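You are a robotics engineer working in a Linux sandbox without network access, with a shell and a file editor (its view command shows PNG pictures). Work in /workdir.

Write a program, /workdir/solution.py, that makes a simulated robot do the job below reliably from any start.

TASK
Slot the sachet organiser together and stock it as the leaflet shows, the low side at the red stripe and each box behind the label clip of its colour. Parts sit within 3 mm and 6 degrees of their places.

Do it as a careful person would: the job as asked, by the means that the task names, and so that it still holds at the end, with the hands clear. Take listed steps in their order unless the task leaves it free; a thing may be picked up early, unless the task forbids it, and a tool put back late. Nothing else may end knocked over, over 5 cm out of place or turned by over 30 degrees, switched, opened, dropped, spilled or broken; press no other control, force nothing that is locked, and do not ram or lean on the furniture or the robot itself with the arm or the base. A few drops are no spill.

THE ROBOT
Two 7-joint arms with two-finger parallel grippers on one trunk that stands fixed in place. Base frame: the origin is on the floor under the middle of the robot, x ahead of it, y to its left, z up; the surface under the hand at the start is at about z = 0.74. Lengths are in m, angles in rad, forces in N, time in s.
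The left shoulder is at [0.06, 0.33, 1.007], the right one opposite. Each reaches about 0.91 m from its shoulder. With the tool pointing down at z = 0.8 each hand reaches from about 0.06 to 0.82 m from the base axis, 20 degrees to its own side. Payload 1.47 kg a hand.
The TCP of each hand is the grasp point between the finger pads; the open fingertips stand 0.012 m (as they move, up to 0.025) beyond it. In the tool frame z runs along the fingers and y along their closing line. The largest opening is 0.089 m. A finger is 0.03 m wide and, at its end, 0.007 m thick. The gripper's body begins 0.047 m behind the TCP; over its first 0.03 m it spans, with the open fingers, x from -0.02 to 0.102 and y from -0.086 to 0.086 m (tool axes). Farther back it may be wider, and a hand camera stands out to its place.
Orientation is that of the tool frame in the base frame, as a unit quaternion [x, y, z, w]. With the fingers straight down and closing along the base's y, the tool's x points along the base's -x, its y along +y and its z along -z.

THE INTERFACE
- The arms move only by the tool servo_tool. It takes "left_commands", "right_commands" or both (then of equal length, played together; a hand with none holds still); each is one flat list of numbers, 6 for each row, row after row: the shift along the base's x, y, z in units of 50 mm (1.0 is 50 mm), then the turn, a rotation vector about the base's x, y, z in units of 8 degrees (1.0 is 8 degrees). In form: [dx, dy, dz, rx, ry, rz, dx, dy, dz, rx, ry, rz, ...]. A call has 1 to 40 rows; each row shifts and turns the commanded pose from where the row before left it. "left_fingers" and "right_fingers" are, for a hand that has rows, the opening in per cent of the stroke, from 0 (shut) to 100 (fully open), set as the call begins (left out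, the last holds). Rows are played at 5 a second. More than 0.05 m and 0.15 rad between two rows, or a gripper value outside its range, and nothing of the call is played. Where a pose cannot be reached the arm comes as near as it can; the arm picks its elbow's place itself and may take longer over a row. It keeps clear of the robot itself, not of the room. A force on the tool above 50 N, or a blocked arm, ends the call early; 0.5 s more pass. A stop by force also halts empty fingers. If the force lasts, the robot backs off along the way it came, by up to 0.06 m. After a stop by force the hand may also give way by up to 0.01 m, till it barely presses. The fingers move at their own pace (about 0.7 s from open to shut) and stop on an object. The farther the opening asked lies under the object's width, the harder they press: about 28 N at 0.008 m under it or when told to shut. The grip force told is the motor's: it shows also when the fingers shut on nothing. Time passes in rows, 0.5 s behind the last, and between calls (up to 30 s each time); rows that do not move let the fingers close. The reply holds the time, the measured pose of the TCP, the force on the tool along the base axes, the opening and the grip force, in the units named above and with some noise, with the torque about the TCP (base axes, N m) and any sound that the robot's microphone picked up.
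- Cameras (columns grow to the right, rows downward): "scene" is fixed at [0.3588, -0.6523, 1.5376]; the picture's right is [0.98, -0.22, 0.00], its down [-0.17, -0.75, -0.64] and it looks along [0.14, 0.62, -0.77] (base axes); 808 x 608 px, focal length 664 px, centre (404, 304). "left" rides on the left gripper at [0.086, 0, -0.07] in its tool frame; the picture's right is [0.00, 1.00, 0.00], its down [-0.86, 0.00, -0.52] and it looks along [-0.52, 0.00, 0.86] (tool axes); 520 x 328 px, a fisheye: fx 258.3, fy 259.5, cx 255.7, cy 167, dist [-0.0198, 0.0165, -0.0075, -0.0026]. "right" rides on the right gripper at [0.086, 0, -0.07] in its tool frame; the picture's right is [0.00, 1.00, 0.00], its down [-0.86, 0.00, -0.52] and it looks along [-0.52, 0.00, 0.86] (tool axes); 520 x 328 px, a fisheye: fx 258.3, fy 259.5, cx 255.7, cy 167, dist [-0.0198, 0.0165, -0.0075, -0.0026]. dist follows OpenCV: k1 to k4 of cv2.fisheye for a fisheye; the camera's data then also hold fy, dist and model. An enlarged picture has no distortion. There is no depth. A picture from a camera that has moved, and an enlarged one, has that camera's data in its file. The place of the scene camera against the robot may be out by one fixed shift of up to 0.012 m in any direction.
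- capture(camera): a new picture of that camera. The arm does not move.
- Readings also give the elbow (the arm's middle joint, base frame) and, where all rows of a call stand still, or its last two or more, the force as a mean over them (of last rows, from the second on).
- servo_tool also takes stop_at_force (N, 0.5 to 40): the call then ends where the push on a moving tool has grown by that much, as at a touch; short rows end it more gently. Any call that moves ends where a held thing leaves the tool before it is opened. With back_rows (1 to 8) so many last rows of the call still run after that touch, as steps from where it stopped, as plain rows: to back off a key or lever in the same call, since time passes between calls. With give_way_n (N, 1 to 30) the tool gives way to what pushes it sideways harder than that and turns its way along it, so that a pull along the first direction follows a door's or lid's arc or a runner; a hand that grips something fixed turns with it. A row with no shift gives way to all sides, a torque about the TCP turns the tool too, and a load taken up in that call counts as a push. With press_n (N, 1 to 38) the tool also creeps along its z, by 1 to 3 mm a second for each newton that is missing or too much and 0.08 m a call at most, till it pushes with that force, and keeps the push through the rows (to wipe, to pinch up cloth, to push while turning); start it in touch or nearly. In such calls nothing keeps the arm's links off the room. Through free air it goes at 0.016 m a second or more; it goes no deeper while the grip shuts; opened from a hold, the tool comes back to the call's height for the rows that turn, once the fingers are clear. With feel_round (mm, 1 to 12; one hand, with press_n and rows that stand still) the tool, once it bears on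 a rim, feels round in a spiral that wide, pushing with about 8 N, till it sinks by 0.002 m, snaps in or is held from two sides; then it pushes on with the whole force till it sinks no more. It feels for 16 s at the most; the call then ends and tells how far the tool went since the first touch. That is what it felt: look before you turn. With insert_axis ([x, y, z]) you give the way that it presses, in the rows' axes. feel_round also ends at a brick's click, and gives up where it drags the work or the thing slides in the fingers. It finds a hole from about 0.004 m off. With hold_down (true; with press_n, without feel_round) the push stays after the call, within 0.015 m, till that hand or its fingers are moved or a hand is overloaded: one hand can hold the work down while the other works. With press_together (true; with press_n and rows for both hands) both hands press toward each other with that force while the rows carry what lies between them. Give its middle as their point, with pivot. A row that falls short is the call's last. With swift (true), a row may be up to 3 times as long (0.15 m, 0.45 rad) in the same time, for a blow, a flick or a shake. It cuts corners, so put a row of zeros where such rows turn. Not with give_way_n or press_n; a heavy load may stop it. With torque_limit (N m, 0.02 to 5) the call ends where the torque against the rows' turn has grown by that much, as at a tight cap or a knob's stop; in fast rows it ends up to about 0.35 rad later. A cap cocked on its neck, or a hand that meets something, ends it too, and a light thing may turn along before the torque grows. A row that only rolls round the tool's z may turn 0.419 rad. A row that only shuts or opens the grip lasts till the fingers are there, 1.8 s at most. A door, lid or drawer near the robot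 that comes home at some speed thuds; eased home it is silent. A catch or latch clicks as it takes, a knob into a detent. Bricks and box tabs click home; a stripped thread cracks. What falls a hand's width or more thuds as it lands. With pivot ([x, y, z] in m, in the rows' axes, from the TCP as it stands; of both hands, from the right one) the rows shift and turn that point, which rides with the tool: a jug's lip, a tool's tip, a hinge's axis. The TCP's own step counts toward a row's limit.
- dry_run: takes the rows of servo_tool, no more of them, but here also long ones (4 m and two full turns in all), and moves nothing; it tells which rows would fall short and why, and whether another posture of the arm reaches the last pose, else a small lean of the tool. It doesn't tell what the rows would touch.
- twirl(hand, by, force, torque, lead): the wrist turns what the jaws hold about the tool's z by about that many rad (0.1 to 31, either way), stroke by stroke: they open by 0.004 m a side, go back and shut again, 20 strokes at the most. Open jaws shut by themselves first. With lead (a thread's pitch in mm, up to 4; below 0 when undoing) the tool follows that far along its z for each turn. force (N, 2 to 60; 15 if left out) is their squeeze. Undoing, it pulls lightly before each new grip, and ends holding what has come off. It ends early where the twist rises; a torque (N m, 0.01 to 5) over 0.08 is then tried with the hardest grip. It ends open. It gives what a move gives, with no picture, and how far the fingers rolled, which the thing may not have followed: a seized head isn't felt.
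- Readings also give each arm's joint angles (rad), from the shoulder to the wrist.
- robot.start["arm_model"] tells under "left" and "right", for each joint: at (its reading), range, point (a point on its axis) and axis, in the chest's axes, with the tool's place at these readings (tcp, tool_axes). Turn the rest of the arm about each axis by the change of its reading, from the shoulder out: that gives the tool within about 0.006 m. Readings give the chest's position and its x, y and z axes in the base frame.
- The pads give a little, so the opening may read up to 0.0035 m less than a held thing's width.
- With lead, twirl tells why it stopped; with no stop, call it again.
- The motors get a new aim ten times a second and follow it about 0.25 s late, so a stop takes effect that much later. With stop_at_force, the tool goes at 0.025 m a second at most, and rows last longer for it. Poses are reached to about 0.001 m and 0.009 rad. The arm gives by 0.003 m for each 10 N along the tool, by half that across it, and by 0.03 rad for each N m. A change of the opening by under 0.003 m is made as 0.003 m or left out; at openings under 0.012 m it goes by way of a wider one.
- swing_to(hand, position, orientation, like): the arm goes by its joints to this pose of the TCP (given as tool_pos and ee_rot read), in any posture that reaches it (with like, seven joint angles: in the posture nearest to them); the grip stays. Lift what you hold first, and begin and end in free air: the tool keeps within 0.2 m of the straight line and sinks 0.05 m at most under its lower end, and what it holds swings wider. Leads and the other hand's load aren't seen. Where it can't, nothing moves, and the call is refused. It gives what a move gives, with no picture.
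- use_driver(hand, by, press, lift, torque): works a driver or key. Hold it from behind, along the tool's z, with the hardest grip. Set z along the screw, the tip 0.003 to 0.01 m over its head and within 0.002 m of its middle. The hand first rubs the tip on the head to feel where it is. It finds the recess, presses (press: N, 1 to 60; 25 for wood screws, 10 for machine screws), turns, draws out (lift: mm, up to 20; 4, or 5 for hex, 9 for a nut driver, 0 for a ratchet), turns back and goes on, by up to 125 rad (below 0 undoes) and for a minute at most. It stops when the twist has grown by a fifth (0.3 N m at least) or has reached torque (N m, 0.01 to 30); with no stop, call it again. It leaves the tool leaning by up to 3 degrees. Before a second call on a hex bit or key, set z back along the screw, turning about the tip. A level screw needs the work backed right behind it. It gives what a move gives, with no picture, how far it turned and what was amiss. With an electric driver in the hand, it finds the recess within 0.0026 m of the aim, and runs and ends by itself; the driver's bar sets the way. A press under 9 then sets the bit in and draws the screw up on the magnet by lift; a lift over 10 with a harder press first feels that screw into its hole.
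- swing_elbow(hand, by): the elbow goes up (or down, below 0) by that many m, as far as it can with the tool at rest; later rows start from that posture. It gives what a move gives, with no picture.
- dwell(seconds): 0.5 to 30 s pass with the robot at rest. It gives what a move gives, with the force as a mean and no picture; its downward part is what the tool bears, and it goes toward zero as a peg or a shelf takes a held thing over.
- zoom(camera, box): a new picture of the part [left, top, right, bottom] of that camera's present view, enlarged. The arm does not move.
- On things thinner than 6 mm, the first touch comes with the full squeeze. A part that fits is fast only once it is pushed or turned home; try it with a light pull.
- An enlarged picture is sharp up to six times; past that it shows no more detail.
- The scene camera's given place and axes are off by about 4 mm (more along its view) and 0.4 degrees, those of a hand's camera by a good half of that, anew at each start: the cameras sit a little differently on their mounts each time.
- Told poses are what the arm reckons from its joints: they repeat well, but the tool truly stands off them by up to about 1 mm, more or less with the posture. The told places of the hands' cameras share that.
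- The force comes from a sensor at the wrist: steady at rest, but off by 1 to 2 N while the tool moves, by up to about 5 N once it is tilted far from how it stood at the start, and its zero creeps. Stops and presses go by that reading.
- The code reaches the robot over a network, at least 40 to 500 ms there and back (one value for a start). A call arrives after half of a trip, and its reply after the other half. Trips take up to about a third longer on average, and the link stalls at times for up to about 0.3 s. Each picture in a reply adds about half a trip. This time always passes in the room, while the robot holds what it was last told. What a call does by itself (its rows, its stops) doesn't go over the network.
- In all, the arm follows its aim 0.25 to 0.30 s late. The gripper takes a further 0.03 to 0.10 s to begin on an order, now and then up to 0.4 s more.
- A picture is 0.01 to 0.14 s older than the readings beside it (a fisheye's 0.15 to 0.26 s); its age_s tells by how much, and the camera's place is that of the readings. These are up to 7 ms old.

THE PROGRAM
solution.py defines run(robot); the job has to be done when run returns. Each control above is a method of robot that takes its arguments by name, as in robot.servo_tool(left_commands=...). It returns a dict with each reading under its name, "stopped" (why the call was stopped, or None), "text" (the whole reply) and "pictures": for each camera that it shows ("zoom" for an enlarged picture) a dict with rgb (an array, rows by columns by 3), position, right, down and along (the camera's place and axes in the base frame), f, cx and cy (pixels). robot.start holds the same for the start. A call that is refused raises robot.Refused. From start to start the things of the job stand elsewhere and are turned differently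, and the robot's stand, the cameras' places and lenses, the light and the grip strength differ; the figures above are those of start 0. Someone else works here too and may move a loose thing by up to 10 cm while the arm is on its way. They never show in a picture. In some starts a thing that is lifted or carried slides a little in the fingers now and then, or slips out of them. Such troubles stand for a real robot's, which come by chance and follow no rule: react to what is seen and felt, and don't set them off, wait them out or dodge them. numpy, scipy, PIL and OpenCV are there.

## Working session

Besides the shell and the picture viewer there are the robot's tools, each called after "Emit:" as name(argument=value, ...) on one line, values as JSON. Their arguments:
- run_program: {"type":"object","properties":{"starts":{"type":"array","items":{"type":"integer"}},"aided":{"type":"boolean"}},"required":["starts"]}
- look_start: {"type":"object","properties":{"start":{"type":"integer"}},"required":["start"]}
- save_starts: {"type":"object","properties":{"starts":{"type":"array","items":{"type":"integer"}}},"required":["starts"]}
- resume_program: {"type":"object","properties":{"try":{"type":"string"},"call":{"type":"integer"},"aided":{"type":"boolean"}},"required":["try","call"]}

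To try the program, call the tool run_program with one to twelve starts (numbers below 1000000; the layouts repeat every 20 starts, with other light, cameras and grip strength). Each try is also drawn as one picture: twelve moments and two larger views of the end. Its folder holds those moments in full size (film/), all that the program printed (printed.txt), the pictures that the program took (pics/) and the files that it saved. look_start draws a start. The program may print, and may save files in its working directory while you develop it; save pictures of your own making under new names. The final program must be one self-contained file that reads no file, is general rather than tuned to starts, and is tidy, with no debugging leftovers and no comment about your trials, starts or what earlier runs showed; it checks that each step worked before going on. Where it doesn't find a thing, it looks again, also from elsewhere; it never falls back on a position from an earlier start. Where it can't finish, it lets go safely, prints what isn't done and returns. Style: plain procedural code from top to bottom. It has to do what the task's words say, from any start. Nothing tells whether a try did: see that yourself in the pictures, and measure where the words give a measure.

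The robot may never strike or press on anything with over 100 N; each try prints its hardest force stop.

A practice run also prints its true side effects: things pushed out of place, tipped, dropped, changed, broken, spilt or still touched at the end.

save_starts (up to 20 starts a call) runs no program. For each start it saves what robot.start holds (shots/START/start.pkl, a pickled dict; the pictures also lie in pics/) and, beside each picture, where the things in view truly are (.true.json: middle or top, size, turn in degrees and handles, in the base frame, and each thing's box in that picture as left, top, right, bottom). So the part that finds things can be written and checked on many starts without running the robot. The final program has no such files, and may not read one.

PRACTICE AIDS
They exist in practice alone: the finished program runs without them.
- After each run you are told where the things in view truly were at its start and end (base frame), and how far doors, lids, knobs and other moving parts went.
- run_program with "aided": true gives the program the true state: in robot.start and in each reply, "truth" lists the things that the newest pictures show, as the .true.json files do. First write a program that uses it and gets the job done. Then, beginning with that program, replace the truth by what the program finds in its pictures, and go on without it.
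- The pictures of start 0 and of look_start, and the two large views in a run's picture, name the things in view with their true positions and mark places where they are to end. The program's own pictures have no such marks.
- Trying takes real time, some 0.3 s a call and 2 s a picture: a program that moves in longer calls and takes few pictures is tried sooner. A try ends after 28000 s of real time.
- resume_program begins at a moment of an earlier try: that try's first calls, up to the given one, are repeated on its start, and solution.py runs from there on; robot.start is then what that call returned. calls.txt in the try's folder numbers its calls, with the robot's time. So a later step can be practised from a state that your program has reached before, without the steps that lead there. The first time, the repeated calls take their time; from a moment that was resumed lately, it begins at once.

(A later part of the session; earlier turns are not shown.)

```bash
cd /workdir && cat dev/p4*.py
```

```text
# ---------------------------------------------------------------- pictures

AHEAD = (106, 154, 406, 156)
WIDE = (96, 163, 416, 165)


def as_view(hand, picture, tool, opening):
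    told = np.eye(4)
    told[:3] = np.column_stack([picture[key] for key in ("right", "down", "along", "position")])
    smooth = cv2.GaussianBlur(picture["rgb"].astype(np.float32), (0, 0), 0.9)
    slopes = [cv2.Sobel(smooth, -1, dx, 1 - dx) / 8 for dx in (1, 0)]
    grain = np.median(np.linalg.norm(slopes[0], axis=2))
    faint = 3 * grain + 0.015 * cv2.blur(smooth.mean(2), (9, 9))
    steep = np.linalg.norm(slopes, axis=(0, 3)) > faint
    return SimpleNamespace(
        hand=hand, told=told, f=picture["f"], centre=np.array([picture["cx"], picture["cy"]]) - 0.5,
        smooth=smooth, slopes=slopes, faint=faint, striped=cv2.blur(np.float32(steep), (11, 11)) > 0.6, masks={},
        gripper=SimpleNamespace(pose=tool, model=gripper_model(round(opening / MM))), opening=opening)


def take_view(job, hand, box=AHEAD):
    picture = job.robot.zoom(camera=hand, box=list(box))["pictures"]["zoom"]
    return as_view(hand, picture, tool_pose(job, hand), opening_of(job, hand))


def camera_of(job, view):
    return view.told @ job.mounts[view.hand]


def project(job, view, points):
    local = apply(inverse(camera_of(job, view)), points)
    return view.centre + view.f * local[..., :2] / np.maximum(local[..., 2:], 5 * MM)


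def sample(image, pixels):
    return cv2.remap(image, pixels.astype(np.float32), None, cv2.INTER_LINEAR)


def in_sight(job, view, points, things):
    """Which points lie inside the picture with neither a thing nor the gripper before them."""
    eye, pixels = camera_of(job, view)[:3, 3], project(job, view, points)
    seen = np.all((pixels > 3) & (pixels < np.array(view.faint.shape[::-1]) - 4), 1)
    for thing in things:
        local, planes = inverse(thing.pose), thing.model.pieces
        start = apply(local, eye)
        outside = planes[..., :3] @ start + planes[..., 3] + (-MM if thing is view.gripper else 0.1 * MM)
        rate = np.tensordot(apply(local, points[seen]) - start, planes[..., :3], (1, 2)) + 1e-12
        enter = np.where(rate < 0, -outside / rate, -np.inf).max(2)
        leave = np.where(rate > 0, -outside / rate, np.inf).min(2)
        seen[seen] = ~np.any((enter > 0) & (enter < np.minimum(leave, 1)), 1)
    return seen


def silhouette(job, view, things, grow=0):
    mask = np.zeros(view.faint.shape, np.uint8)
    for thing in things:
        for corners in apply(thing.pose, thing.model.corners).reshape(-1, 8, 3):
            if apply(inverse(camera_of(job, view)), corners)[:, 2].min() > 5 * MM:
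                cv2.fillConvexPoly(mask, cv2.convexHull(project(job, view, corners).round().astype(np.int32)), 1)
    return cv2.dilate(mask, np.ones((2 * grow + 1,) * 2, np.uint8)) > 0


# ---------------------------------------------------------------- finding things by colour

# Ranges of hue (degrees), with the saturation that belongs to a patch and the one that makes it sure.
COLOURS = {"pink": (-50, 1, 0.1, 0.25), "red": (1, 24, 0.22, 0.42), "brown": (24, 57, 0.17, 0.22),
           "wood": (47, 68, 0.25, 0.3), "yellow": (64, 100, 0.35, 0.55), "green": (108, 160, 0.12, 0.32),
           "blue": (-145, -95, 0.12, 0.3)}
TABLE_TINT = np.array([0.05, 0.14])
CELL = 2.5 * MM
GRID = np.stack(np.meshgrid(np.arange(0.12, 1.0, CELL), np.arange(-0.85, 0.85, CELL)), -1)


def colour_ratios(view):
    return -np.diff(np.log(view.smooth + 4), axis=2)


def colour_cast(views):
    """The tint of a camera, judged from the table that fills most of these views."""
    return np.median([colour_ratios(view)[view.smooth[..., 0] > np.median(view.smooth[..., 0])][:10 ** 5]
                      for view in views], (0, 1)) - TABLE_TINT


def colour_mask(job, view, colour):
    a, b = np.moveaxis(colour_ratios(view) - job.casts[view.hand], 2, 0)
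    if colour == "grey":
        return (np.abs(a) < 0.12) & (b > -0.25) & (b < 0.04)
    low, high, pale, sure = COLOURS[colour]
    hue = np.arctan2(b, a) / DEG
    depth = np.hypot(a, b) * (hue > low) * (hue <= high) * (view.smooth.max(2) > 18)
    labels = cv2.connectedComponents(cv2.morphologyEx(np.uint8(depth > pale), cv2.MORPH_CLOSE, np.ones((5, 5))))[1]
    return np.isin(labels, labels[cv2.erode(np.uint8(depth > sure), np.ones((3, 3))) > 0])


def evidence(job, view, colour, known, sachets):
    """The pixels that show the colour, and all that could: not hidden, nor on the stripes of any sachets."""
    if colour not in view.masks:
        view.masks[colour] = colour_mask(job, view, colour)
    free = ~silhouette(job, view, [view.gripper, *known], 1)
    return np.dstack([free & view.masks[colour], free & (view.masks[colour] | ~(view.striped & sachets))])


def footprints(job, views, colour, heights, known, sachets=False):
    """For each cell of the table, how much of the colour the views show over it at each of the heights."""
    counts = np.zeros((len(heights), *GRID.shape))
    for view in views:
        layers = np.float32(evidence(job, view, colour, known, sachets))
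        for count, height in zip(counts, heights):
            count += sample(layers, project(job, view, np.insert(GRID, 2, TABLE + height, 2)))
    return (counts[..., 0] / np.maximum(counts[..., 1], 1)).astype(np.float32)


def best_places(maps, size, yaws):
    """The poses at which rectangles best cover the colour of their maps, given as (map, middle, sides)."""
    half = int(np.hypot(*size) / 2 / CELL) + 9
    cells = np.stack(np.meshgrid(*[np.arange(-half, half + 1) * CELL] * 2), -1)
    scores = np.zeros((len(yaws), *GRID.shape[:2]), np.float32)
    for cover, middle, sides in maps:
        solid = cv2.morphologyEx(cover, cv2.MORPH_CLOSE, np.ones((int(min(*sides, 0.04) / CELL) | 1,) * 2))
        for score, yaw in zip(scores, yaws):
            beyond = (np.abs(cells @ turn(z=yaw)[:2, :2] - middle) - np.array(sides) / 2).max(2)
            inner, ring = np.clip(0.5 - beyond / CELL, 0, 1), (beyond > CELL) & (beyond < 6 * CELL)
            score += cv2.filter2D(solid, -1, inner / inner.sum() - ring / ring.sum()) / len(maps)
    best, places = scores.max(0), []
    enough = max(0.6 * best.max(), 0.08)
    while len(places) < 3 and best.max() > enough:
        row, column = np.unravel_index(best.argmax(), best.shape)
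        places.append(shift(*GRID[row, column], TABLE) @ turn(z=yaws[scores[:, row, column].argmax()]))
        best[np.linalg.norm(GRID - GRID[row, column], axis=2) < max(size) / 2] = 0
    return places


# ---------------------------------------------------------------- fitting models to edges

def edge_profiles(job, view, members, others, reach):
    """For the members' visible edge points: the picture's edges along each normal, within the reach."""
    points = np.concatenate([apply(thing.pose, thing.model.points) for thing in members])
    directions = np.concatenate([thing.model.directions @ thing.pose[:3, :3].T for thing in members])
    seen = in_sight(job, view, points, members + others + [view.gripper] * (members[0].kind != "pads"))
    points, directions = points[seen], directions[seen]
    if len(points) < 4:
        return None
    pixels = project(job, view, points)
    rates = np.stack([project(job, view, points + 1e-4 * axis) - pixels for axis in np.eye(3)], 2) / 1e-4
    along = np.einsum("nij,nj->ni", rates, directions)
    tangents = unit(along)
    normals = tangents[:, ::-1] * (1, -1)
    pull = np.einsum("ni,nij->nj", normals, rates)
    scale = np.linalg.norm(pull, axis=1)
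    half = int(min(reach * scale.max(), 120)) + 3
    line = pixels[:, None] + normals[:, None] * np.arange(-half, half + 1)[:, None]
    slopes = np.mean([[sample(slope, line + side * tangents[:, None]) for slope in view.slopes]
                      for side in (-1.5, 0, 1.5)], 0)
    across, lengthwise = (np.linalg.norm(np.einsum("inmc,ni->nmc", slopes, way), axis=2)
                          for way in (normals, tangents))
    before, after = np.roll(across, 1, 1), np.roll(across, -1, 1)
    strength = np.maximum(across - lengthwise, 0) ** 2 * (across > before) * (across >= after)
    strength = strength / (strength + sample(view.faint, line) ** 2 + 1e-6)
    vertex = np.clip((after - before) / np.maximum(4 * across - 2 * before - 2 * after, 1e-6), -0.5, 0.5)
    return SimpleNamespace(view=view, points=points, pull=pull, scale=scale, strength=strength,
                           offsets=np.arange(-half, half + 1) + vertex, weight=np.linalg.norm(along, axis=1) / scale)


def motion(profile, frame):
    """How many pixels each edge point moves along its normal for a nudge in the given frame."""
    lever = np.cross(profile.points - frame[:3, 3], profile.pull)
    return np.hstack([profile.pull @ frame[:3, :3], lever @ frame[:3, :3]])


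def best_nudge(profiles, frame, spread, radius):
    """Tries all nudges within the spread, a millimetre or so apart, for the one that lies on most edges."""
    steps = np.repeat([1.2 * MM, min(1.2 * MM / radius, 4 * DEG)], 3)
    trials = np.array(list(product(*[np.arange(-n, n + 1) for n in (spread / steps).astype(int)]))) * steps
    scores = -0.01 * (np.sum((trials / (spread + 1e-9)) ** 2, 1))
    total = sum(profile.weight.sum() for profile in profiles)
    stride = int(total / 500) + 1
    for profile in profiles:
        width = 2 * int(0.6 * MM * np.median(profile.scale) + 0.5) + 1
        near = cv2.blur(cv2.dilate(profile.strength, np.ones((1, width))), (3, 1))
        near[:, [0, -1]] = 0
        for row, rate, weight in zip(near[::stride], motion(profile, frame)[::stride], profile.weight[::stride]):
            scores += row.take((trials @ rate + len(row) / 2).astype(int), mode="clip") * weight * stride / total
    return trials[scores.argmax()]


def matches(profile, expected, tolerance):
    """The offset of the best edge near the expected one for each point, and a weight for it."""
    pixels = np.maximum(tolerance * profile.scale, 1.0)[:, None]
    merit = profile.strength * np.exp(-0.5 * ((profile.offsets - expected[:, None]) / pixels) ** 2)
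    best = np.arange(len(merit)), merit.argmax(1)
    return profile.offsets[best], merit[best] * profile.weight


def settle(profiles, rates, prior, expected=None):
    """Least squares on the nearest edges: the nudge, and the share of edges that bear out its worst shift."""
    expected = expected or [np.zeros(len(rate)) for rate in rates]
    scaled = np.vstack(rates) * prior
    for tolerance in np.array([1, 1, 0.7, 0.7, 0.5, 0.5, 0.4, 0.4]) * MM:
        offsets, weights = np.hstack([matches(*pair, tolerance) for pair in zip(profiles, expected)])
        step = prior * np.linalg.solve((scaled.T * weights) @ scaled + 4 * np.eye(len(prior)),
                                       scaled.T @ (weights * offsets))
        expected = [rate @ step for rate in rates]
    telling = scaled[:, :3][:, prior[:3] >= prior[:3].max()] ** 2
    whole = np.hstack([profile.weight for profile in profiles])
    return step, np.min((weights @ telling) / (whole @ telling + 1e-9))


def fit(job, views, members, others, spread, frame=None):
    """The move within the spread that lays the members on the views' edges, and how well they lie there."""
    frame = members[0].pose if frame is None else frame
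    radius = max(np.linalg.norm(apply(inverse(frame) @ m.pose, m.model.corners), axis=1).max() for m in members)
    change, support = np.eye(4), 0.0
    for reach in (np.linalg.norm(spread[:3]) + radius * spread[3:].max(), 3 * MM, 2 * MM):
        moved = [placed(member, change @ member.pose) for member in members]
        profiles = [p for p in (edge_profiles(job, view, moved, others, reach) for view in views) if p]
        if not profiles:
            return change, 0.0
        here = change @ frame
        if reach > 3 * MM:
            step = best_nudge(profiles, here, spread, radius)
        else:
            step, support = settle(profiles, [motion(profile, here) for profile in profiles], spread)
        change = here @ nudge(step) @ inverse(frame)
    return change, support


def level(distance, degrees):
    """The spread of a thing that can only slide and turn on its support."""
    return np.array([distance * MM, distance * MM, 0, 0, 0, degrees * DEG])


def calibrate(job, hand, views, base):
    """Finds how a hand's camera really sits from its views of the base and of its own finger pads."""
    prior = np.array([8 * MM, 8 * MM, 0, 0, 0, 3 * DEG] + [3 * MM] * 3 + [0.4 * DEG] * 3)
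    sights = []
    for view in views:
        pads = SimpleNamespace(kind="pads", pose=view.gripper.pose, model=pads_model(view.opening))
        for thing, spread in ((base, [10, 10, 4, 0, 0, 3 * DEG / MM]), (pads, [5, 5, 5, 0, 0, 0])):
            change = fit(job, [view], [thing], [], np.array(spread) * MM)[0]
            sights.append((view, thing, difference(thing.pose, change @ thing.pose)))
    for reach in (14 * MM, 2 * MM, 2 * MM):
        profiles, rates, expected = [], [], []
        for view, thing, offset in sights:
            profile = edge_profiles(job, view, [thing], [], reach)
            if profile:
                own = motion(profile, thing.pose)
                profiles.append(profile)
                rates.append(np.hstack([own * (thing is base), -motion(profile, camera_of(job, view))]))
                expected.append(own @ offset * (reach > 2 * MM))
        step, support = settle(profiles, rates, prior, expected)
        base.pose, job.mounts[hand] = base.pose @ nudge(step[:6]), job.mounts[hand] @ nudge(step[6:])
    return support


# ---------------------------------------------------------------- knowing where things are

NOWHERE = shift(9, 0, TABLE)
SURE = 0.3
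BOARDS = ("base", "rail rack", "wall rack")

# In shade pink can pass for red, and red or yellow for brown, but not the other way round.
PLAINEST_FIRST = ("blue", "green", "yellow", "pink", "red", "brown")


def all_things():
    things = [new_thing(name, name, NOWHERE) for name in BOARDS]
    things += [new_thing(name, kind, NOWHERE @ place, rack) for rack in RACKS for name, kind, place in RACKS[rack]]
    for colour in PLAINEST_FIRST:
        things.append(new_thing(f"{colour} box", "tall box" if colour in BACK_ROW else "short box", NOWHERE))
    things += [new_thing(f"{colour} clip", "clip", NOWHERE) for colour in PLAINEST_FIRST]
    return {thing.name: thing for thing in things}


def colour_of(thing):
    return "grey" if thing.kind == "base" else "wood" if thing.kind in RACKS else thing.name.split()[0]


def colour_share(job, views, thing, others):
    """How much of the thing's outline in the views is filled with its colour."""
    hits, pixels = sum(evidence(job, view, colour_of(thing), others, "box" in thing.kind)
                       [silhouette(job, view, [thing])].sum(0) for view in views)
    return hits / (pixels + 20)


def guesses(job, views, thing, others):
    """The poses on the table at which the views show something of the thing's colour and size."""
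    *size, height = np.ptp(thing.model.corners, axis=0)
    if thing.kind == "base":
        grey, red = (footprints(job, views, colour, [height], others)[0] for colour in ("grey", "red"))
        return best_places([(grey, (0, 0), size), (red, (0, -0.075), (0.2, 0.006))], size, np.arange(0, 360, 4) * DEG)
    if thing.kind in RACKS:
        cover = footprints(job, views, "wood", [height], others)[0]
        return [place @ turn(z=yaw) @ shift(y=y * MM) for yaw in np.arange(4) * np.pi / 2 for y in (0, -30, 30)
                for place in best_places([(cover, (0, 0), size)], size, np.arange(0, 180, 6) * DEG)]
    low, high = footprints(job, views, colour_of(thing), [2 * MM, 0.8 * height], others, "box" in thing.kind)
    maps = [(low, (0, 0), size), (np.minimum(low, high), (0, 0), size)]
    return [place @ turn(z=yaw * DEG) for yaw in ((0,) if thing.kind == "clip" else (0, 45, 90, 135))
            for place in best_places(maps, size, np.arange(0, 180, 10) * DEG)]


def try_pose(job, views, members, others, pose):
    """Fits a thing with its load from the given pose on: how sure the result is, and the move to it."""
    start = pose @ inverse(members[0].pose)
    moved = [placed(member, start @ member.pose) for member in members]
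    change, support = fit(job, views, moved, others, level(18, 9) if members[0].kind in BOARDS else level(14, 23))
    for member in moved:
        member.pose = change @ member.pose
    return support * min(colour_share(job, views, moved[0], others + moved[1:]) / 0.7, 1), change @ start


def candidates(job, views, thing):
    """Where the views may show a thing, as pairs of how sure that is and the move to there, the surest first."""
    members = [thing, *load_of(job, thing.name)]
    others = all_but(job, members)
    tries = [try_pose(job, views, members, others, thing.pose)]
    if tries[0][0] < SURE + 0.2:
        tries += [try_pose(job, views, members, others, pose) for pose in guesses(job, views, thing, others)]
    return sorted(tries, key=lambda result: -result[0])


def relocate(job, thing, change):
    for member in [thing, *load_of(job, thing.name)]:
        member.pose = change @ member.pose


def locate(job, views, thing):
    """Looks for a thing where it was, and else anywhere in the views; tells whether it was found."""
    merit, change = candidates(job, views, thing)[0]
    found = merit > (SURE - 0.1 if near(thing.pose, change @ thing.pose, 5 * MM, 5) else SURE)
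    if found:
        relocate(job, thing, change)
    return found
```

```bash
cd /workdir && cat dev/p5*.py
```

```text
# ---------------------------------------------------------------- looking

def require(condition, trouble):
    if not condition:
        raise RuntimeError(trouble)


def survey(job, x=0.44):
    """Views of the whole table from high up."""
    views = []
    for hand in HANDS:
        for y, lean in ((0.44, 42), (0.44, 24), (0.13, 24), (0.13, 42)):
            go_to(job, hand, shift(x, SIDES[hand] * y, 1.12) @ pointing_down(0, lean * DEG))
            views.append(take_view(job, hand, WIDE))
    return views


def nearer_hand(pose):
    return "left" if pose[1, 3] > 0 else "right"


def circle(job, hand, place, z):
    """Views of a place from three sides."""
    way = (place[:3, 3] - SHOULDERS[hand]) * (1, 1, 0)
    x, y, _ = SHOULDERS[hand] + unit(way) * np.clip(np.linalg.norm(way), 0.3, 0.62)
    views = []
    for yaw in np.arctan2(way[1], way[0]) + np.array([-110, 0, 110]) * DEG:
        go_to(job, hand, shift(x, y, z) @ pointing_down(yaw))
        views.append(take_view(job, hand))
    return views


def search(job, thing):
    """Looks closely round a thing's last place, and then at whatever resembles it from three rows of viewpoints."""
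    for x in (0.44, 0.52, 0.36, None):
        if thing.pose[0, 3] < 1 and locate(job, circle(job, nearer_hand(thing.pose), thing.pose, 1.0), thing):
            return
        require(x, f"the {thing.name} isn't to be found")
        merit, change = candidates(job, survey(job, x), thing)[0]
        if merit > SURE / 3:
            relocate(job, thing, change)


def get_bearings(job):
    """Finds the base, learns from it how the cameras sit, and then finds all the other things."""
    base, views = job.things["base"], survey(job)
    for hand in HANDS:
        job.casts[hand] = colour_cast([view for view in views if view.hand == hand])
    if not locate(job, views, base):
        search(job, base)
    for hand in HANDS[::-1]:
        for _ in range(3):
            close = circle(job, hand, base.pose, 0.92)
            if locate(job, close[1:2], base) and calibrate(job, hand, close, base) > SURE:
                break
            job.mounts[hand] = np.eye(4)
            search(job, base)
    loose = [thing for thing in all_but(job, [base]) if not thing.carrier]
    for thing in [thing for thing in loose if not locate(job, views, thing)]:
        search(job, thing)


# ---------------------------------------------------------------- picking and putting

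MOST_SLIDE = 15 * MM


def support_of(job, thing):
    return job.things.get(thing.carrier, thing)


def holds(job, plan):
    return plan.grip.width * 0.7 < opening_of(job, plan.hand) < plan.grip.width * 1.05 + 1.5 * MM


def held_pose(job, plan):
    return tool_pose(job, plan.hand) @ inverse(plan.grip.pose)


def close_on(job, plan, path, opening):
    """Goes along the path with open fingers and shuts them; tells whether they hold the part."""
    if follow(job, plan.hand, path, force=5):
        set_fingers(job, plan.hand, 0)
        if holds(job, plan):
            plan.part.carrier = job.hand = plan.hand
            return True
        set_fingers(job, plan.hand, opening)
    return False


def pick(job, plan):
    """Takes a last look at the part and grips it; tells whether the hand now holds it."""
    part, hand, grip, expected = plan.part, plan.hand, plan.grip, plan.part.pose
    go_to(job, hand, expected @ grip.pose @ shift(z=-0.09))
    if not locate(job, [take_view(job, hand)], support_of(job, part)):
        search(job, support_of(job, part))
        if not near(expected, part.pose, 3 * MM, 5):
            return False
        go_to(job, hand, part.pose @ grip.pose @ shift(z=-0.09))
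    if not near(expected, part.pose, 8 * MM, 12):
        return False
    tool, solids = part.pose @ grip.pose, obstacles(job, part, part.pose)
    opening = max(np.linspace(grip.opening, grip.width + 2 * LEAST_PLAY, 5),
                  key=lambda opening: min(room_for(tool, opening, solids), (opening - grip.width) / 4, 2 * MM))
    move(job, hand, eased(hand, at_height(tool, job.aims[hand][2, 3])), opening)
    return close_on(job, plan, [shift(z=0.04) @ tool, tool], opening)


def hand_over(job, plan):
    """Holds the part out for the other hand; tells whether that has taken it."""
    part, giver, taker, grip = plan.part, plan.hand, plan.then.hand, plan.then.grip
    carry(job, giver, part, plan.grip.pose, plan.goal @ plan.grip.pose)
    if not (holds(job, plan) and move(job, giver, plan.goal @ plan.grip.pose)):
        return False
    part.pose, ready = plan.goal, plan.goal @ grip.pose @ shift(z=-0.08)
    swing(job, taker, eased(taker, shift(0, 0.15 * SIDES[taker], 0.04) @ ready))
    follow(job, taker, [shift(z=0.04) @ ready, ready], grip.opening)
    fingers = SimpleNamespace(pose=job.aims[giver], model=gripper_model(round(opening_of(job, giver) / MM)))
    spread = np.array([8 * MM, 4 * MM, 10 * MM, DEG, 3 * DEG, DEG])
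    change, support = fit(job, [take_view(job, taker)], [part], [fingers], spread)
    tool = (change if support > SURE else shift()) @ plan.goal @ grip.pose
    taken = holds(job, plan) and close_on(job, plan.then, [tool @ shift(z=-0.05), tool], grip.opening)
    if taken:
        set_fingers(job, giver, plan.grip.opening)
    leaver = giver if taken else taker
    back = job.aims[leaver] @ shift(z=-0.08)
    follow(job, leaver, [back, eased(leaver, shift(0, 0.15 * SIDES[leaver], 0.04) @ back)])
    park(job, leaver)
    return taken


def sight(job, plan, board):
    plan.part.pose = held_pose(job, plan)
    return locate(job, [take_view(job, plan.hand)], board)


def line_up(job, plan, board, seat):
    """Carries the held part to just over a seat, as seen from high up and then from close by."""
    part, hand, grip = plan.part, plan.hand, plan.grip.pose
    for _ in range(4):
        expected = board.pose
        carry(job, hand, part, grip, expected @ seat @ grip)
        if not holds(job, plan):
            return False
        if not sight(job, plan, board):
            move(job, hand, eased(hand, shift(z=0.15) @ job.aims[hand]))
            sight(job, plan, board)
        elif near(expected, board.pose, 10 * MM, 5):
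            hover = eased(hand, shift(z=ENTRY[part.kind] + 0.02) @ board.pose @ seat @ grip)
            above = eased(hand, at_height(hover, job.aims[hand][2, 3]))
            if follow(job, hand, [above, hover], force=8) and sight(job, plan, board):
                return holds(job, plan)
    return False


def height_over(job, plan, goal):
    return held_pose(job, plan)[2, 3] - goal[2, 3]


def lower(job, plan, goal, entry):
    """Lowers the held part from the height of entry on until it bears on something."""
    hand, tool = plan.hand, goal @ plan.grip.pose
    follow(job, hand, [eased(hand, shift(z=entry + 0.015) @ tool), shift(z=entry + 5 * MM) @ tool, shift(z=2 * MM) @ tool],
           force=7)
    if holds(job, plan):
        press(job, hand, height_over(job, plan, goal), press_n=6)


def insert(job, plan, goal):
    """Lowers the held part into its seat, feeling round if it stops too high; tells whether it is in.

    A part that has slid down in the fingers stops high too, but is then held from two sides.
    """
    kind = plan.part.kind
    lower(job, plan, goal, ENTRY[kind])
    if height_over(job, plan, goal) < (2.5 * MM if ENTRY[kind] < 0.02 else MOST_SLIDE):
        return True
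    if "box" in kind or not holds(job, plan):
        return False
    press(job, plan.hand, press_n=8, feel_round=5)
    held_in = "two sides" in str(job.reply["stopped"])
    press(job, plan.hand, height_over(job, plan, goal), press_n=6)
    return height_over(job, plan, goal) < (MOST_SLIDE if held_in or ENTRY[kind] > 0.02 else 2.5 * MM)


def let_go(job, plan, carrier, pose):
    set_fingers(job, plan.hand, max(opening_of(job, plan.hand) + 5 * MM, 16 * MM))
    plan.part.carrier, plan.part.pose = carrier, pose
    rise(job, plan.hand)


def put(job, plan, seat):
    """Sets the held part into its seat on the base; tells whether it went in."""
    base = job.things["base"]
    for _ in range(2):
        if holds(job, plan) and line_up(job, plan, base, seat) and insert(job, plan, base.pose @ seat) and holds(job, plan):
            let_go(job, plan, "base", base.pose @ seat)
            return True
    return False


def set_down(job, plan, pose):
    """Stands the held part on the table, unless something is in the way."""
    carry(job, plan.hand, plan.part, plan.grip.pose, pose @ plan.grip.pose)
    if holds(job, plan):
        move(job, plan.hand, shift(z=0.03) @ pose @ plan.grip.pose, force=7)
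        lower(job, plan, pose, 0)
    if holds(job, plan) and height_over(job, plan, pose) < MOST_SLIDE:
        let_go(job, plan, None, pose)


def recover(job, plan):
    """Deals with a part that isn't where the plan was to leave it: stands it on the table, or finds where it fell."""
    part = plan.part
    if holds(job, plan):
        poses = [place @ turn(z=yaw * DEG) @ rest for place in free_places(job, part) for yaw in range(0, 360, 45)
                 for rest in rests(part.kind)[:1]]
        set_down(job, plan, min(poses, key=lambda pose: costs_at(job, part, pose, 0.03, True)[plan.choice]))
        require(not holds(job, plan) or part.carrier is None, f"the {part.name} can't be put anywhere")
    if part.carrier:
        find_dropped(job, plan)


def find_dropped(job, plan):
    part, pose = plan.part, held_pose(job, plan)
    set_fingers(job, plan.hand, 0.03)
    part.carrier, part.pose = None, shift(*pose[:2, 3], TABLE) @ turn(z=heading(pose))
    search(job, part)


def carry_out(job, plan, name):
    """Tries to follow a plan for the seat of this name."""
    base = job.things["base"]
    origin = inverse(base.pose)
    if not pick(job, plan):
        return
    if plan.way == "by hand" and hand_over(job, plan):
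        plan = plan.then
    if plan.way == "by table":
        set_down(job, plan, plan.goal)
    elif plan.way == "directly" and put(job, plan, origin @ plan.goal):
        job.filled[name] = plan.part.name
    if plan.part.carrier in HANDS:
        recover(job, plan)


# ---------------------------------------------------------------- the job

def plan_for(job, name):
    goal = job.things["base"].pose @ SEATS[name]
    if name in job.things:
        return choose(job, job.things[name], [goal, goal @ turn(z=np.pi)])
    walls = [thing for thing in job.things.values() if thing.kind == "wall" and thing.name not in job.filled.values()]
    return min((choose(job, wall, [goal]) for wall in walls), key=lambda plan: plan.cost)


def fill(job, names):
    """Fills the open ones of these seats, the hardest first."""
    for _ in range(2 * len(names) + 6):
        plans = {name: plan_for(job, name) for name in names if name not in job.filled}
        if not plans:
            return
        name = max(plans, key=lambda name: plans[name].cost if plans[name].cost < np.inf else -1)
        require(plans[name].cost < np.inf, f"no hand can bring the {plans[name].part.name} to its place")
        carry_out(job, plans[name], name)
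    require(all(name in job.filled for name in names), "a part doesn't go into its place")


def measure(job, views, part):
    spread = np.array([6 * MM, 6 * MM, 10 * MM, 0, 0, 6 * DEG])
    return fit(job, views, [part], all_but(job, [part]), spread)


def inspect(job, names):
    base = job.things["base"]
    views = circle(job, nearer_hand(base.pose), base.pose, skyline(job) + 0.08)
    found = locate(job, views, base)
    for name in names:
        if name in job.filled and job.things[job.filled[name]].carrier == "base":
            measure(job, views, job.things[job.filled[name]])
    return found


def run(robot):
    job = SimpleNamespace(robot=robot, reply=robot.start, things=all_things(), filled={}, hand="left",
                          aims={}, casts={}, mounts={hand: np.eye(4) for hand in HANDS})
    job.aims = {hand: tool_pose(job, hand) for hand in HANDS}
    try:
        get_bearings(job)
        for step in STEPS:
            fill(job, step)
            inspect(job, step)
    except (RuntimeError, robot.Refused) as trouble:
        print(f"Stopped, because {trouble}. Not done:", ", ".join(name for name in SEATS if name not in job.filled))
    for hand in HANDS:
        park(job, hand)
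```

```bash
cd /workdir && cat dev/dbg.py dev/truth.py dev/x5.py dev/sum.py dev/vis.py dev/sets.py
```

```text
import pickle, time, os, functools
LOG=open('log.txt','w') if 'runs' in os.getcwd() else None
DBG=SimpleNamespace(job=None,n=0,truth=None,depth=0,tag='')
def P(*a): print('%4.0f'%DBG.job.reply['time'] if DBG.job else '',' '*DBG.depth+' '.join(str(x) for x in a),file=LOG,flush=True)
def TR():
    return things_from_truth(DBG.truth) if DBG.truth else {}
def fmt(d): return '(%.1f %.1f %.1f|%.1f)'%(*(d[:3]/MM),d[5]/DEG)
def err(t,pose=None):
    T=TR(); pose=t.pose if pose is None else pose
    if not T: return ''
    if t.kind=='wall': c=min((x for x in T.values() if x.kind=='wall'),key=lambda x:distance(x.pose,pose))
    elif t.kind=='wall rack': return err(new_thing('wall','wall',pose@RACKS['wall rack'][0][2]))
    elif t.kind=='rail rack': return err(new_thing('low rail','low rail',pose@RACKS['rail rack'][0][2]))
    elif t.name in T: c=T[t.name]
    else: return ''
    d=difference(pose,c.pose); d[5]=wrap(heading(c.pose)-heading(pose))
    if t.kind not in ('wall','base'): d[5]=wrap(2*d[5])/2
    return fmt(d)+(' tilt %s'%c.tilt if c.tilt else '')
class Spy:
    def __init__(s,r): s.r=r; s.start=r.start; s.Refused=r.Refused; DBG.truth=r.start.get('truth'); s.calls=0
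    def __getattr__(s,k):
        f=getattr(s.r,k)
        def g(**kw):
            before=TR(); s.calls+=1
            try: r=f(**kw)
            except s.Refused as e: P('REFUSED',k,str(e)[:150]); raise
            DBG.truth=r.get('truth')
            st=r.get('stopped')
            if st and 'as much as was asked' not in st: P('STOP call',s.calls,k,st[:140])
            if 'sound' in r.get('text','') : P('SOUND',[l for l in r['text'].split('\n') if 'sound' in l][:1])
            if 'feel_round' in kw: P('FEEL',[l for l in r['text'].split('\n') if 'first touch' in l])
            held=[t for t in DBG.job.things.values() if t.carrier in HANDS] if DBG.job else []
            for n,t in TR().items():
                if n in before and not any(h.kind==t.kind for h in held) and (distance(t.pose,before[n].pose)>0.004 or abs(t.tilt-before[n].tilt)>4):
                    P('MOVED call',s.calls,k,n,(before[n].pose[:3,3]*1000).round(),'->',(t.pose[:3,3]*1000).round(),'dyaw %.0f'%(wrap(heading(t.pose)-heading(before[n].pose))/DEG),'tilt',t.tilt,'hand',np.round(DBG.job.aims[DBG.job.hand][:3,3]*1000))
            return r
        return g
def state(job): return dict(things={n:(t.kind,t.pose.copy(),t.carrier) for n,t in job.things.items()},mounts=dict(job.mounts),casts=dict(job.casts),filled=dict(job.filled),hand=job.hand)
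_as_view=as_view
def as_view(hand,picture,tool,opening):
    DBG.n+=1; os.makedirs('v',exist_ok=True)
    pickle.dump(dict(picture,hand=hand,tool=tool,opening=opening,truth=DBG.truth,tag=DBG.tag,state=state(DBG.job),call=DBG.job.robot.calls),open('v/%03d.pkl'%DBG.n,'wb'))
    v=_as_view(hand,picture,tool,opening); v.n=DBG.n; return v
def spy(name,before=None,after=None):
    f=globals()[name]
    def g(*a,**k):
        if a and hasattr(a[0],'things'): DBG.job=a[0]
        if before: P(name,before(*a,**k)); DBG.depth+=1
        try: r=f(*a,**k)
        finally: DBG.depth-=bool(before)
        if after:
            m=after(r,*a,**k)
            if m is not None: P(name,'=',m)
        return r
    globals()[name]=g
MERITS=[]
def inhand(job,plan): return err(plan.part,held_pose(job,plan))+' w %.1f'%(opening_of(job,plan.hand)/MM)
def _m(): r=' '.join('%.2f'%m for m in MERITS[:1])+('/'+' '.join('%.2f'%m for m in sorted(MERITS[1:])[::-1][:2]) if MERITS[1:] else ''); MERITS.clear(); return r
def gd(g): return '%s lean %.0f'%((g.pose[:3,3]/MM).round(),np.arcsin(g.pose[2,0])/DEG)
spy('try_pose',after=lambda r,*a:MERITS.append(r[0]))
spy('locate',after=lambda r,job,views,t,*a:'%s v%d %s %s err %s'%(t.name,views[-1].n,bool(r),_m(),err(t)))
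spy('calibrate',after=lambda r,job,h,*a:'%s %.2f %s %s'%(h,r,(difference(np.eye(4),job.mounts[h])/([MM]*3+[DEG]*3)).round(2),err(job.things['base'])))
spy('get_bearings',before=lambda job:'')
spy('search',before=lambda job,t,*a:t.name)
spy('pick',before=lambda job,p:'%s %s cost %.1f grip %s call %d %s'%(p.part.name,p.hand,p.cost,gd(p.grip),job.robot.calls,p.way),after=lambda r,job,p:'%s %s'%(r,inhand(job,p)))
spy('put',before=lambda job,p,*a:'',after=lambda r,job,p,*a:'%s %s'%(r,err(p.part)))
spy('set_down',before=lambda job,p,pose:str(pose[:3,3].round(3)),after=lambda r,job,p,*a:'%s %s'%(p.part.carrier,err(p.part)))
spy('hand_over',before=lambda job,p:'at %s yaw %.0f to %s call %d'%(p.goal[:3,3].round(3),heading(p.goal)/DEG,gd(p.then.grip),job.robot.calls),after=lambda r,job,p:'%s %s'%(r,inhand(job,p.then if r else p)))
spy('sight',after=lambda r,job,p,*a:'hand '+inhand(job,p))
spy('insert',after=lambda r,job,p,goal:'%s h %.1f %s %s'%(r,height_over(job,p,goal)/MM,err(p.part,goal),np.round(job.reply[p.hand+'_ft_force'],1)))
spy('lower',after=lambda r,job,p,goal,e:'h %.1f'%(height_over(job,p,goal)/MM))
spy('recover',before=lambda job,p:'%s %s'%(p.part.name,inhand(job,p)))
spy('inspect',before=lambda job,n:'')
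def seat_err(job,t):
    T=TR()
    return err(t,T['base'].pose@inverse(job.things['base'].pose)@t.pose) if T else ''
spy('measure',after=lambda r,job,views,t:'%s v%d %.2f %s true %s'%(t.name,views[-1].n,r[1],fmt(difference(t.pose,r[0]@t.pose)),seat_err(job,t)))
def final(job):
    T=TR()
    if not T: return
    B=T['base'].pose; out=[]
    for n,seat in SEATS.items():
        e=err(new_thing(n,'wall' if 'slot' in n else job.things[n].kind,B@seat))
        if e: out.append(n+e)
    P('FINAL',' '.join(out))
_run=run
def run(robot):
    t0=time.time()
    try: _run(Spy(robot))
    finally: final(DBG.job); P('real %.0f s, calls %d, views %d'%(time.time()-t0,DBG.job.robot.calls,DBG.n))


TRUE_NAMES = {'green tea box':'green box','spiced tea box':'red box','sweetener box':'pink box','sugar box':'brown box','organiser base':'base'}
def things_from_truth(truth):
    T={}; walls=[]
    for t in truth:
        n=TRUE_NAMES.get(t['name'],t['name'].replace(' label','')); yaw=t['yaw']*DEG; c=t['centre']
        kind='wall' if 'wall' in n else 'clip' if 'clip' in n else ('tall box' if t['size'][2]>0.1 else 'short box') if 'box' in n else n
        if kind=='wall': yaw+=np.pi/2; n='wall %d'%(len(walls)+1); walls.append(n)
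        T[n]=SimpleNamespace(name=n,kind=kind,pose=shift(c[0],c[1],t['foot_top_z'][0])@turn(z=yaw),tilt=t['tilt'],size=t['size'])
    return T
def add_racks(T):
    w=[T['wall %d'%i].pose for i in (1,2,3,4)]
    p=w[0].copy(); p[:3,3]=np.mean([x[:3,3] for x in w],0); p[2,3]=0.74
    T['wall rack']=SimpleNamespace(name='wall rack',kind='wall rack',pose=p)
    r=T['medium rail'].pose@shift(0,0.02,-0.004)
    T['rail rack']=SimpleNamespace(name='rail rack',kind='rail rack',pose=r)
    T['header']=SimpleNamespace(name='header',kind='header',pose=r@shift(0,0.06,0.016))

def find_dropped(job,plan):
    part=plan.part; P('SKIP',part.name,inhand(job,plan)); set_fingers(job,plan.hand,0.03); job.reply=job.robot.dwell(seconds=1)
    T=TR(); pose=held_pose(job,plan)
    c=[t for t in T.values() if t.kind==part.kind and (t.name==part.name or t.kind=='wall')]
    c=sorted(c,key=lambda t:distance(t.pose,pose))
    if c: P('LANDED',[t for t in DBG.truth if abs(t['centre'][0]-c[0].pose[0,3])<1e-4 and abs(t['centre'][1]-c[0].pose[1,3])<1e-4],'hand',pose[:3,3].round(3),'in base',fmt(difference(T['base'].pose,c[0].pose)))
    part.carrier=None; part.pose=NOWHERE
    circle(job,plan.hand,pose,1.05)
    name=part.name if part.name in SEATS else min((n for n in SEATS if n not in job.filled),key=lambda n:distance(job.things['base'].pose@SEATS[n],plan.goal)); job.filled[name]=part.name
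    if part.kind in EDGE_GRIPS and part.kind!='header': raise RuntimeError('plate dropped')
import sys,re
for d in sys.argv[1:]:
    print('==',d); line=''; be=hand=''
    for l in open(d+'/log.txt'):
        t,l=l[:4].strip(),l[5:].strip()
        if l.startswith('pick ') and '=' not in l:
            if line: print(line)
            m=re.match(r'pick (.*) (left|right) cost (\S+) grip \[(.*)\] lean (\S+) call (\d+) (.*)',l); line='%s#%s %s %s c%s L%s %s|'%(t,m[6],m[1],m[2][0],m[3],m[5],m[7].replace('directly',''))
        elif l.startswith('locate') and line:
            m=re.match(r'locate = (.*) v(\d+) (\w+) (.*) err ?(.*)',l); line+=' %s%s'%('' if m[3]=='True' else 'v%s!'%m[2],m[4].replace('0.','.'))
            if m[1]=='base': be=m[5]
        elif l.startswith('pick = False'): line+=' MISS'+l[12:]
        elif l.startswith('sight'): hand=l[13:]
        elif l.startswith('insert'): line+=' B%s H%s L %s'%(be,hand.split(' w ')[0],re.sub(r' \[.*','',l[9:]).replace('True ','').replace('False','NO'))
        elif l.startswith('lower'): h=l[8:]
        elif l.startswith('FEEL'): line+=' FEEL'
        elif l.startswith(('search','recover','SKIP','REFUSED','hand_over =','set_down =','STOP','MOVED')): line+=' '+re.sub(r'servo_tool|stopped in|call ','',l)[:70].upper()
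        elif l.startswith('inspect'): line+=' I'
        elif l.startswith(('FINAL','LANDED')): print(line); line=''; print(l)
import sys,time,pickle; sys.path.insert(0,'/workdir/dev')
from data import *; from tile import tile
def PARTS(*n): return ''.join(open(f'/workdir/dev/{p}.py').read() for p in n)
exec(PARTS('p1_shapes','p2_arms','p3_plans','p4_vision','truth'))
def mk(v): 
    w=as_view(v['hand'],v,v['tool'],v['opening']); w.tag=v['tag']; w.rgb=v['rgb']; return w
def newjob(): return SimpleNamespace(mounts={h:np.eye(4) for h in HANDS},casts={},table=0.74,things={},hand='left')
def draw(job,view,members,others=(),k=1,img=None,c=(0,255,0),gain=1.3):
    if img is None: img=cv2.resize(np.clip(view.rgb*float(gain),0,255).astype(np.uint8),None,fx=k,fy=k,interpolation=cv2.INTER_CUBIC)
    P=np.concatenate([apply(t.pose,t.model.points) for t in members]); P=P[in_sight(job,view,P,list(members)+list(others)+[view.gripper])]
    for u in (project(job,view,P)+0.5)*k: img[int(u[1]),int(u[0])]=c
    return img
def rec(run,n):
    v=pickle.load(open(f'/workdir/runs/{run}/v/{n:03d}.pkl','rb')); w=mk(v); st=v['state']; job=newjob()
    job.mounts,job.casts,job.filled,job.hand=st['mounts'],st['casts'],st['filled'],st['hand']
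    job.things={k:new_thing(k,kind,pose,c) for k,(kind,pose,c) in st['things'].items()}
    w.truth=things_from_truth(v['truth']) if v['truth'] else {}; w.raw=v
    return job,w
exec(open('/workdir/dev/vis.py').read())
import glob
def survey_sets():
    """(label, survey views, calibration views, truth)"""
    for s in STARTS:
        yield s
    for r in sorted(glob.glob('/workdir/runs/0[1-9]*/v')):
        if int(r.split('/')[-2][:3])>=16: yield r.split('/')[-2]
def load_set(s):
    if isinstance(s,int):
        d=load(s); T=things_from_truth(d['start']['truth']); A=[mk(v) for v in d['views']]
        V=[v for v in A if v.tag=='survey']; C=[v for v in A if v.tag=='cal']
    else:
        A=[rec(s,n)[1] for n in range(1,15)]; V,C=A[:8],A[8:]; T={}
        for v in V[::-1]: T.update(v.truth)
    return V,C,T
```

```bash
cd /workdir && cat dev/t_cal3.py dev/t_true.py dev/t_find.py dev/t_plan.py /tmp/v.py; ls runs | tr '\n' ' '; df -h . | tail -1; ls /tmp/TM.pkl
```

```text
exec(open('/workdir/dev/sets.py').read())
import os
TM=pickle.load(open('/tmp/TM.pkl','rb'))
if len(sys.argv)>1: exec(open(sys.argv[1]).read())
ALL=[]
for s in TM:
    V,C,T=load_set(s); job=newjob(); out=''
    for h in HANDS:
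        base=new_thing('base','base',T['base'].pose@shift(0.002,-0.002)); c=[v for v in C if v.hand==h]
        su=calibrate(job,h,c,base)
        v=c[0]; cam=inverse(v.gripper.pose)@v.told
        E=cam@job.mounts[h]@inverse(TM[s][0][h])@inverse(cam)
        d=difference(np.eye(4),E); e=[apply(E,np.array([0,0,z]))-(0,0,z) for z in (0.03,0.12,0.35)]
        ALL.append(np.r_[e[0]/MM,e[1]/MM,e[2]/MM,d[3:]/DEG])
        out+=' | %.2f'%su+' '.join('%5.1f'%x for x in ALL[-1][3:6])+' r'+' '.join('%5.2f'%x for x in ALL[-1][9:])
    if np.abs(np.array(ALL[-2:])[:,3:5]).max()>1.0 or np.abs(np.array(ALL[-2:])[:,9:]).max()>0.45: print(str(s)[-2:],out,flush=True)
ALL=np.array(ALL); np.set_printoptions(precision=2,suppress=True,linewidth=150)
print('mean',ALL.mean(0)); print('std ',ALL.std(0)); print('max ',np.abs(ALL).max(0))
exec(open('/workdir/dev/sets.py').read())
import os
OUT=pickle.load(open('/tmp/TM.pkl','rb')) if os.path.exists('/tmp/TM.pkl') else {}
for s in survey_sets():
    if s in OUT: continue
    V,C,T=load_set(s); job=newjob(); T={n:new_thing(n,t.kind,t.pose) for n,t in T.items()}
    use=[t for n,t in T.items()]
    # per-thing offsets (truth rounding) + both mounts + per-view errors
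    A=V+C; n=len(use); init={}
    prior=np.r_[np.tile([3*MM]*3+[0.5*DEG]*3,2),np.tile([.3*MM,.3*MM,.3*DEG],n),np.tile([.5*MM]*3+[.07*DEG]*3,len(A))]
    for h in HANDS:
        S=[]
        for v in A:
            if v.hand!=h: continue
            ch,su=fit(job,[v],use,[],np.array([14*MM,14*MM,0,0,0,2*DEG]),frame=shift(*(v.told[:3,3]+v.told[:3,2]*(0.75-v.told[2,3])/v.told[2,2])))
            init[id(v)]=ch
    for it in range(4):
        P,R,E=[],[],[]
        for k,v in enumerate(A):
            for i,t in enumerate(use):
                p=edge_profiles(job,v,[t],[o for o in use if o is not t and distance(o.pose,t.pose)<0.2],18*MM if it==0 else 2.5*MM)
                if not p: continue
                r=np.zeros((len(p.points),len(prior))); hi=HANDS.index(v.hand)*6; own=motion(p,t.pose); cam=-motion(p,camera_of(job,v))
                r[:,hi:hi+6]=cam; r[:,12+3*i:15+3*i]=own[:,[0,1,5]]; r[:,12+3*n+6*k:18+3*n+6*k]=cam
                P.append(p);R.append(r);E.append(own@difference(t.pose,init[id(v)]@t.pose)*(it==0))
        st,su=settle(P,R,prior,E)
        for j,h in enumerate(HANDS): job.mounts[h]=job.mounts[h]@nudge(st[6*j:6*j+6])
    OUT[s]=(dict(job.mounts),T['base'].pose@nudge([*st[12+3*use.index(T['base']):][:2],0,0,0,st[14+3*use.index(T['base'])]]) if False else T['base'].pose)
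    print(str(s)[-2:],'%.2f'%su,*[np.array2string(difference(np.eye(4),job.mounts[h])/([MM]*3+[DEG]*3),precision=2,suppress_small=True,formatter={'float':lambda x:'%5.2f'%x}) for h in HANDS],'view %.2f %.2f'%(st[12+3*n:].reshape(-1,6)[:,:3].std()/MM,st[12+3*n:].reshape(-1,6)[:,3:].std()/DEG),flush=True)
    pickle.dump(OUT,open('/tmp/TM.pkl','wb'))
exec(open('/workdir/dev/sets.py').read())
_tp=try_pose; _cs=colour_share; M=[]; SH=[0]
def colour_share(*a): SH[0]=_cs(*a); return SH[0]
def try_pose(*a):
    r=_tp(*a); M.append((r[0],r[1]@a[2][0].pose,SH[0])); return r
S=list(survey_sets())
if sys.argv[1] in 'ab': S=S['ab'.index(sys.argv[1])::2]
else: S=[s for s in S if str(s).split('start')[-1] in sys.argv[1:]]
for s in S:
    V,C,T=load_set(s); job=newjob(); t0=time.time(); job.things=all_things(); out=[]
    try: add_racks(T)
    except KeyError: pass
    for h in HANDS: job.casts[h]=colour_cast([v for v in V if v.hand==h])
    locate(job,V,job.things['base'])
    for h in HANDS: calibrate(job,h,[v for v in C if v.hand==h],job.things['base'])
    for n,t in job.things.items():
        if t.carrier: continue
        M.clear(); ok=locate(job,V,t); e=''
        b=sorted(M,key=lambda x:-x[0]); m=[b[0][0]]+[x[0] for x in b if distance(b[0][1],x[1])>0.025 or (n in BOARDS and not near(b[0][1],x[1],0.005,6))]+[0]
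        if n in T:
            sym=360 if n in BOARDS else 180
            e=(distance(T[n].pose,b[0][1])/MM,((heading(b[0][1])-heading(T[n].pose))/DEG+sym/2)%sym-sym/2)
            e='(%.0f,%.0f)'%e if e[0]>5 or abs(e[1])>8 else ''
        out.append('%s%s%.0f,%.0f/%.0f%s'%(n[:2] if n[:2]!='ba' else 'B','' if ok else '!!',m[0]*100,b[0][2]*10,m[1]*100,e))
    s=str(s).split('start')[-1]
    print(s,' '.join(out),'%.0fs'%(time.time()-t0),flush=True)
    pickle.dump(({n:(t.kind,t.pose,t.carrier) for n,t in job.things.items()},job.mounts,job.casts),open(f'/tmp/lay{s}.pkl','wb'))
import json,glob,time,pickle,os,sys
exec(''.join(open(f'/workdir/dev/{p}.py').read() for p in ('p1_shapes','p2_arms','p3_plans','p4_vision','truth')))
def layout(st):
    for s in (st+40,st+20,st):
        if os.path.exists(f'/tmp/lay{s}.pkl'):
            try:
                L=pickle.load(open(f'/tmp/lay{s}.pkl','rb'))[0]
                T={n:new_thing(n,k,p,c) for n,(k,p,c) in L.items()}
                if len(T)==23 and all(abs(t.pose[0,3])<2 for t in T.values()): return T,'found'
            except Exception as e: pass
    for f in glob.glob(f'shots/{st}/pics/*scene.true.json'):
        d=json.load(open(f)); d=d if isinstance(d,list) else d.get('things',d)
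    T=things_from_truth(d); add_racks(T)
    for n,k,p in (('blue clip','clip',(0.33,0.1)),('yellow clip','clip',(0.33,-0.1)),('blue box','tall box',(0.4,0.55)),('yellow box','tall box',(0.35,-0.3))):
        T[n]=SimpleNamespace(name=n,kind=k,pose=shift(*p,0.74)@turn(z=st))
    return {n:new_thing(n,t.kind,t.pose) for n,t in T.items()},'truth'
if __name__=='__main__':
  for st in [int(x) for x in sys.argv[1:]] or range(20):
    T,how=layout(st)
    job=SimpleNamespace(things=T,hand='right',filled={}); out=[]; t0=time.time(); B=T['base'].pose
    for step in STEPS:
        todo=list(step)
        while todo:
            plans={}
            for name in todo:
                part=T[name.replace('slot','wall')]; g=B@SEATS[name]
                plans[name]=choose(job,part,[g] if part.kind=='wall' else [g,g@turn(z=np.pi)])
            name=max(plans,key=lambda n:plans[n].cost); b=plans[name]; todo.remove(name); b.part.pose=B@SEATS[name]
            if b.cost==np.inf: out.append(name+':NONE')
            else:
                job.hand=b.hand
                if b.cost>7: out.append('%s:%.0f%s'%(name,b.cost,'' if b.way=='directly' else '/'+b.way))
    print(st,how,'(%.3f %.3f %.0f)'%(B[0,3],B[1,3],heading(B)/DEG),'%.1fs'%(time.time()-t0),' '.join(out),flush=True)
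import sys,pickle,glob; sys.path.insert(0,'/workdir/dev')
from tile import tile; import numpy as np
ims=[]
for a in sys.argv[3:]:
    run,ns=a.split(':'); fs=sorted(glob.glob(f'/workdir/runs/{run}/v/*.pkl'))
    for n in ns.split(','):
        n=int(n); ims.append(pickle.load(open(fs[n-1 if n>0 else n],'rb'))['rgb'])
tile(ims,int(sys.argv[1]),'/workdir/pics/t.png',float(sys.argv[2]))
002_start0 003_start0 004_start0 005_start1 005_start13 005_start18 006_start0 006_start10 006_start11 006_start12 006_start13 006_start15 006_start18 006_start3 006_start5 006_start7 007_start17 007_start3 007_start5 007_start9 008_start9 009_start32 010_start21 010_start22 010_start24 010_start26 010_start28 010_start33 010_start36 010_start39 010_start40 010_start52 011_start8 012_start8 013_start41 014_start41 015_start41 016_start41 016_start42 016_start43 016_start44 016_start45 016_start47 016_start48 016_start50 017_start66 017_start70 017_start72 017_start79 /dev/vda        252G  3.4G   78G   5% /
/tmp/TM.pkl
```

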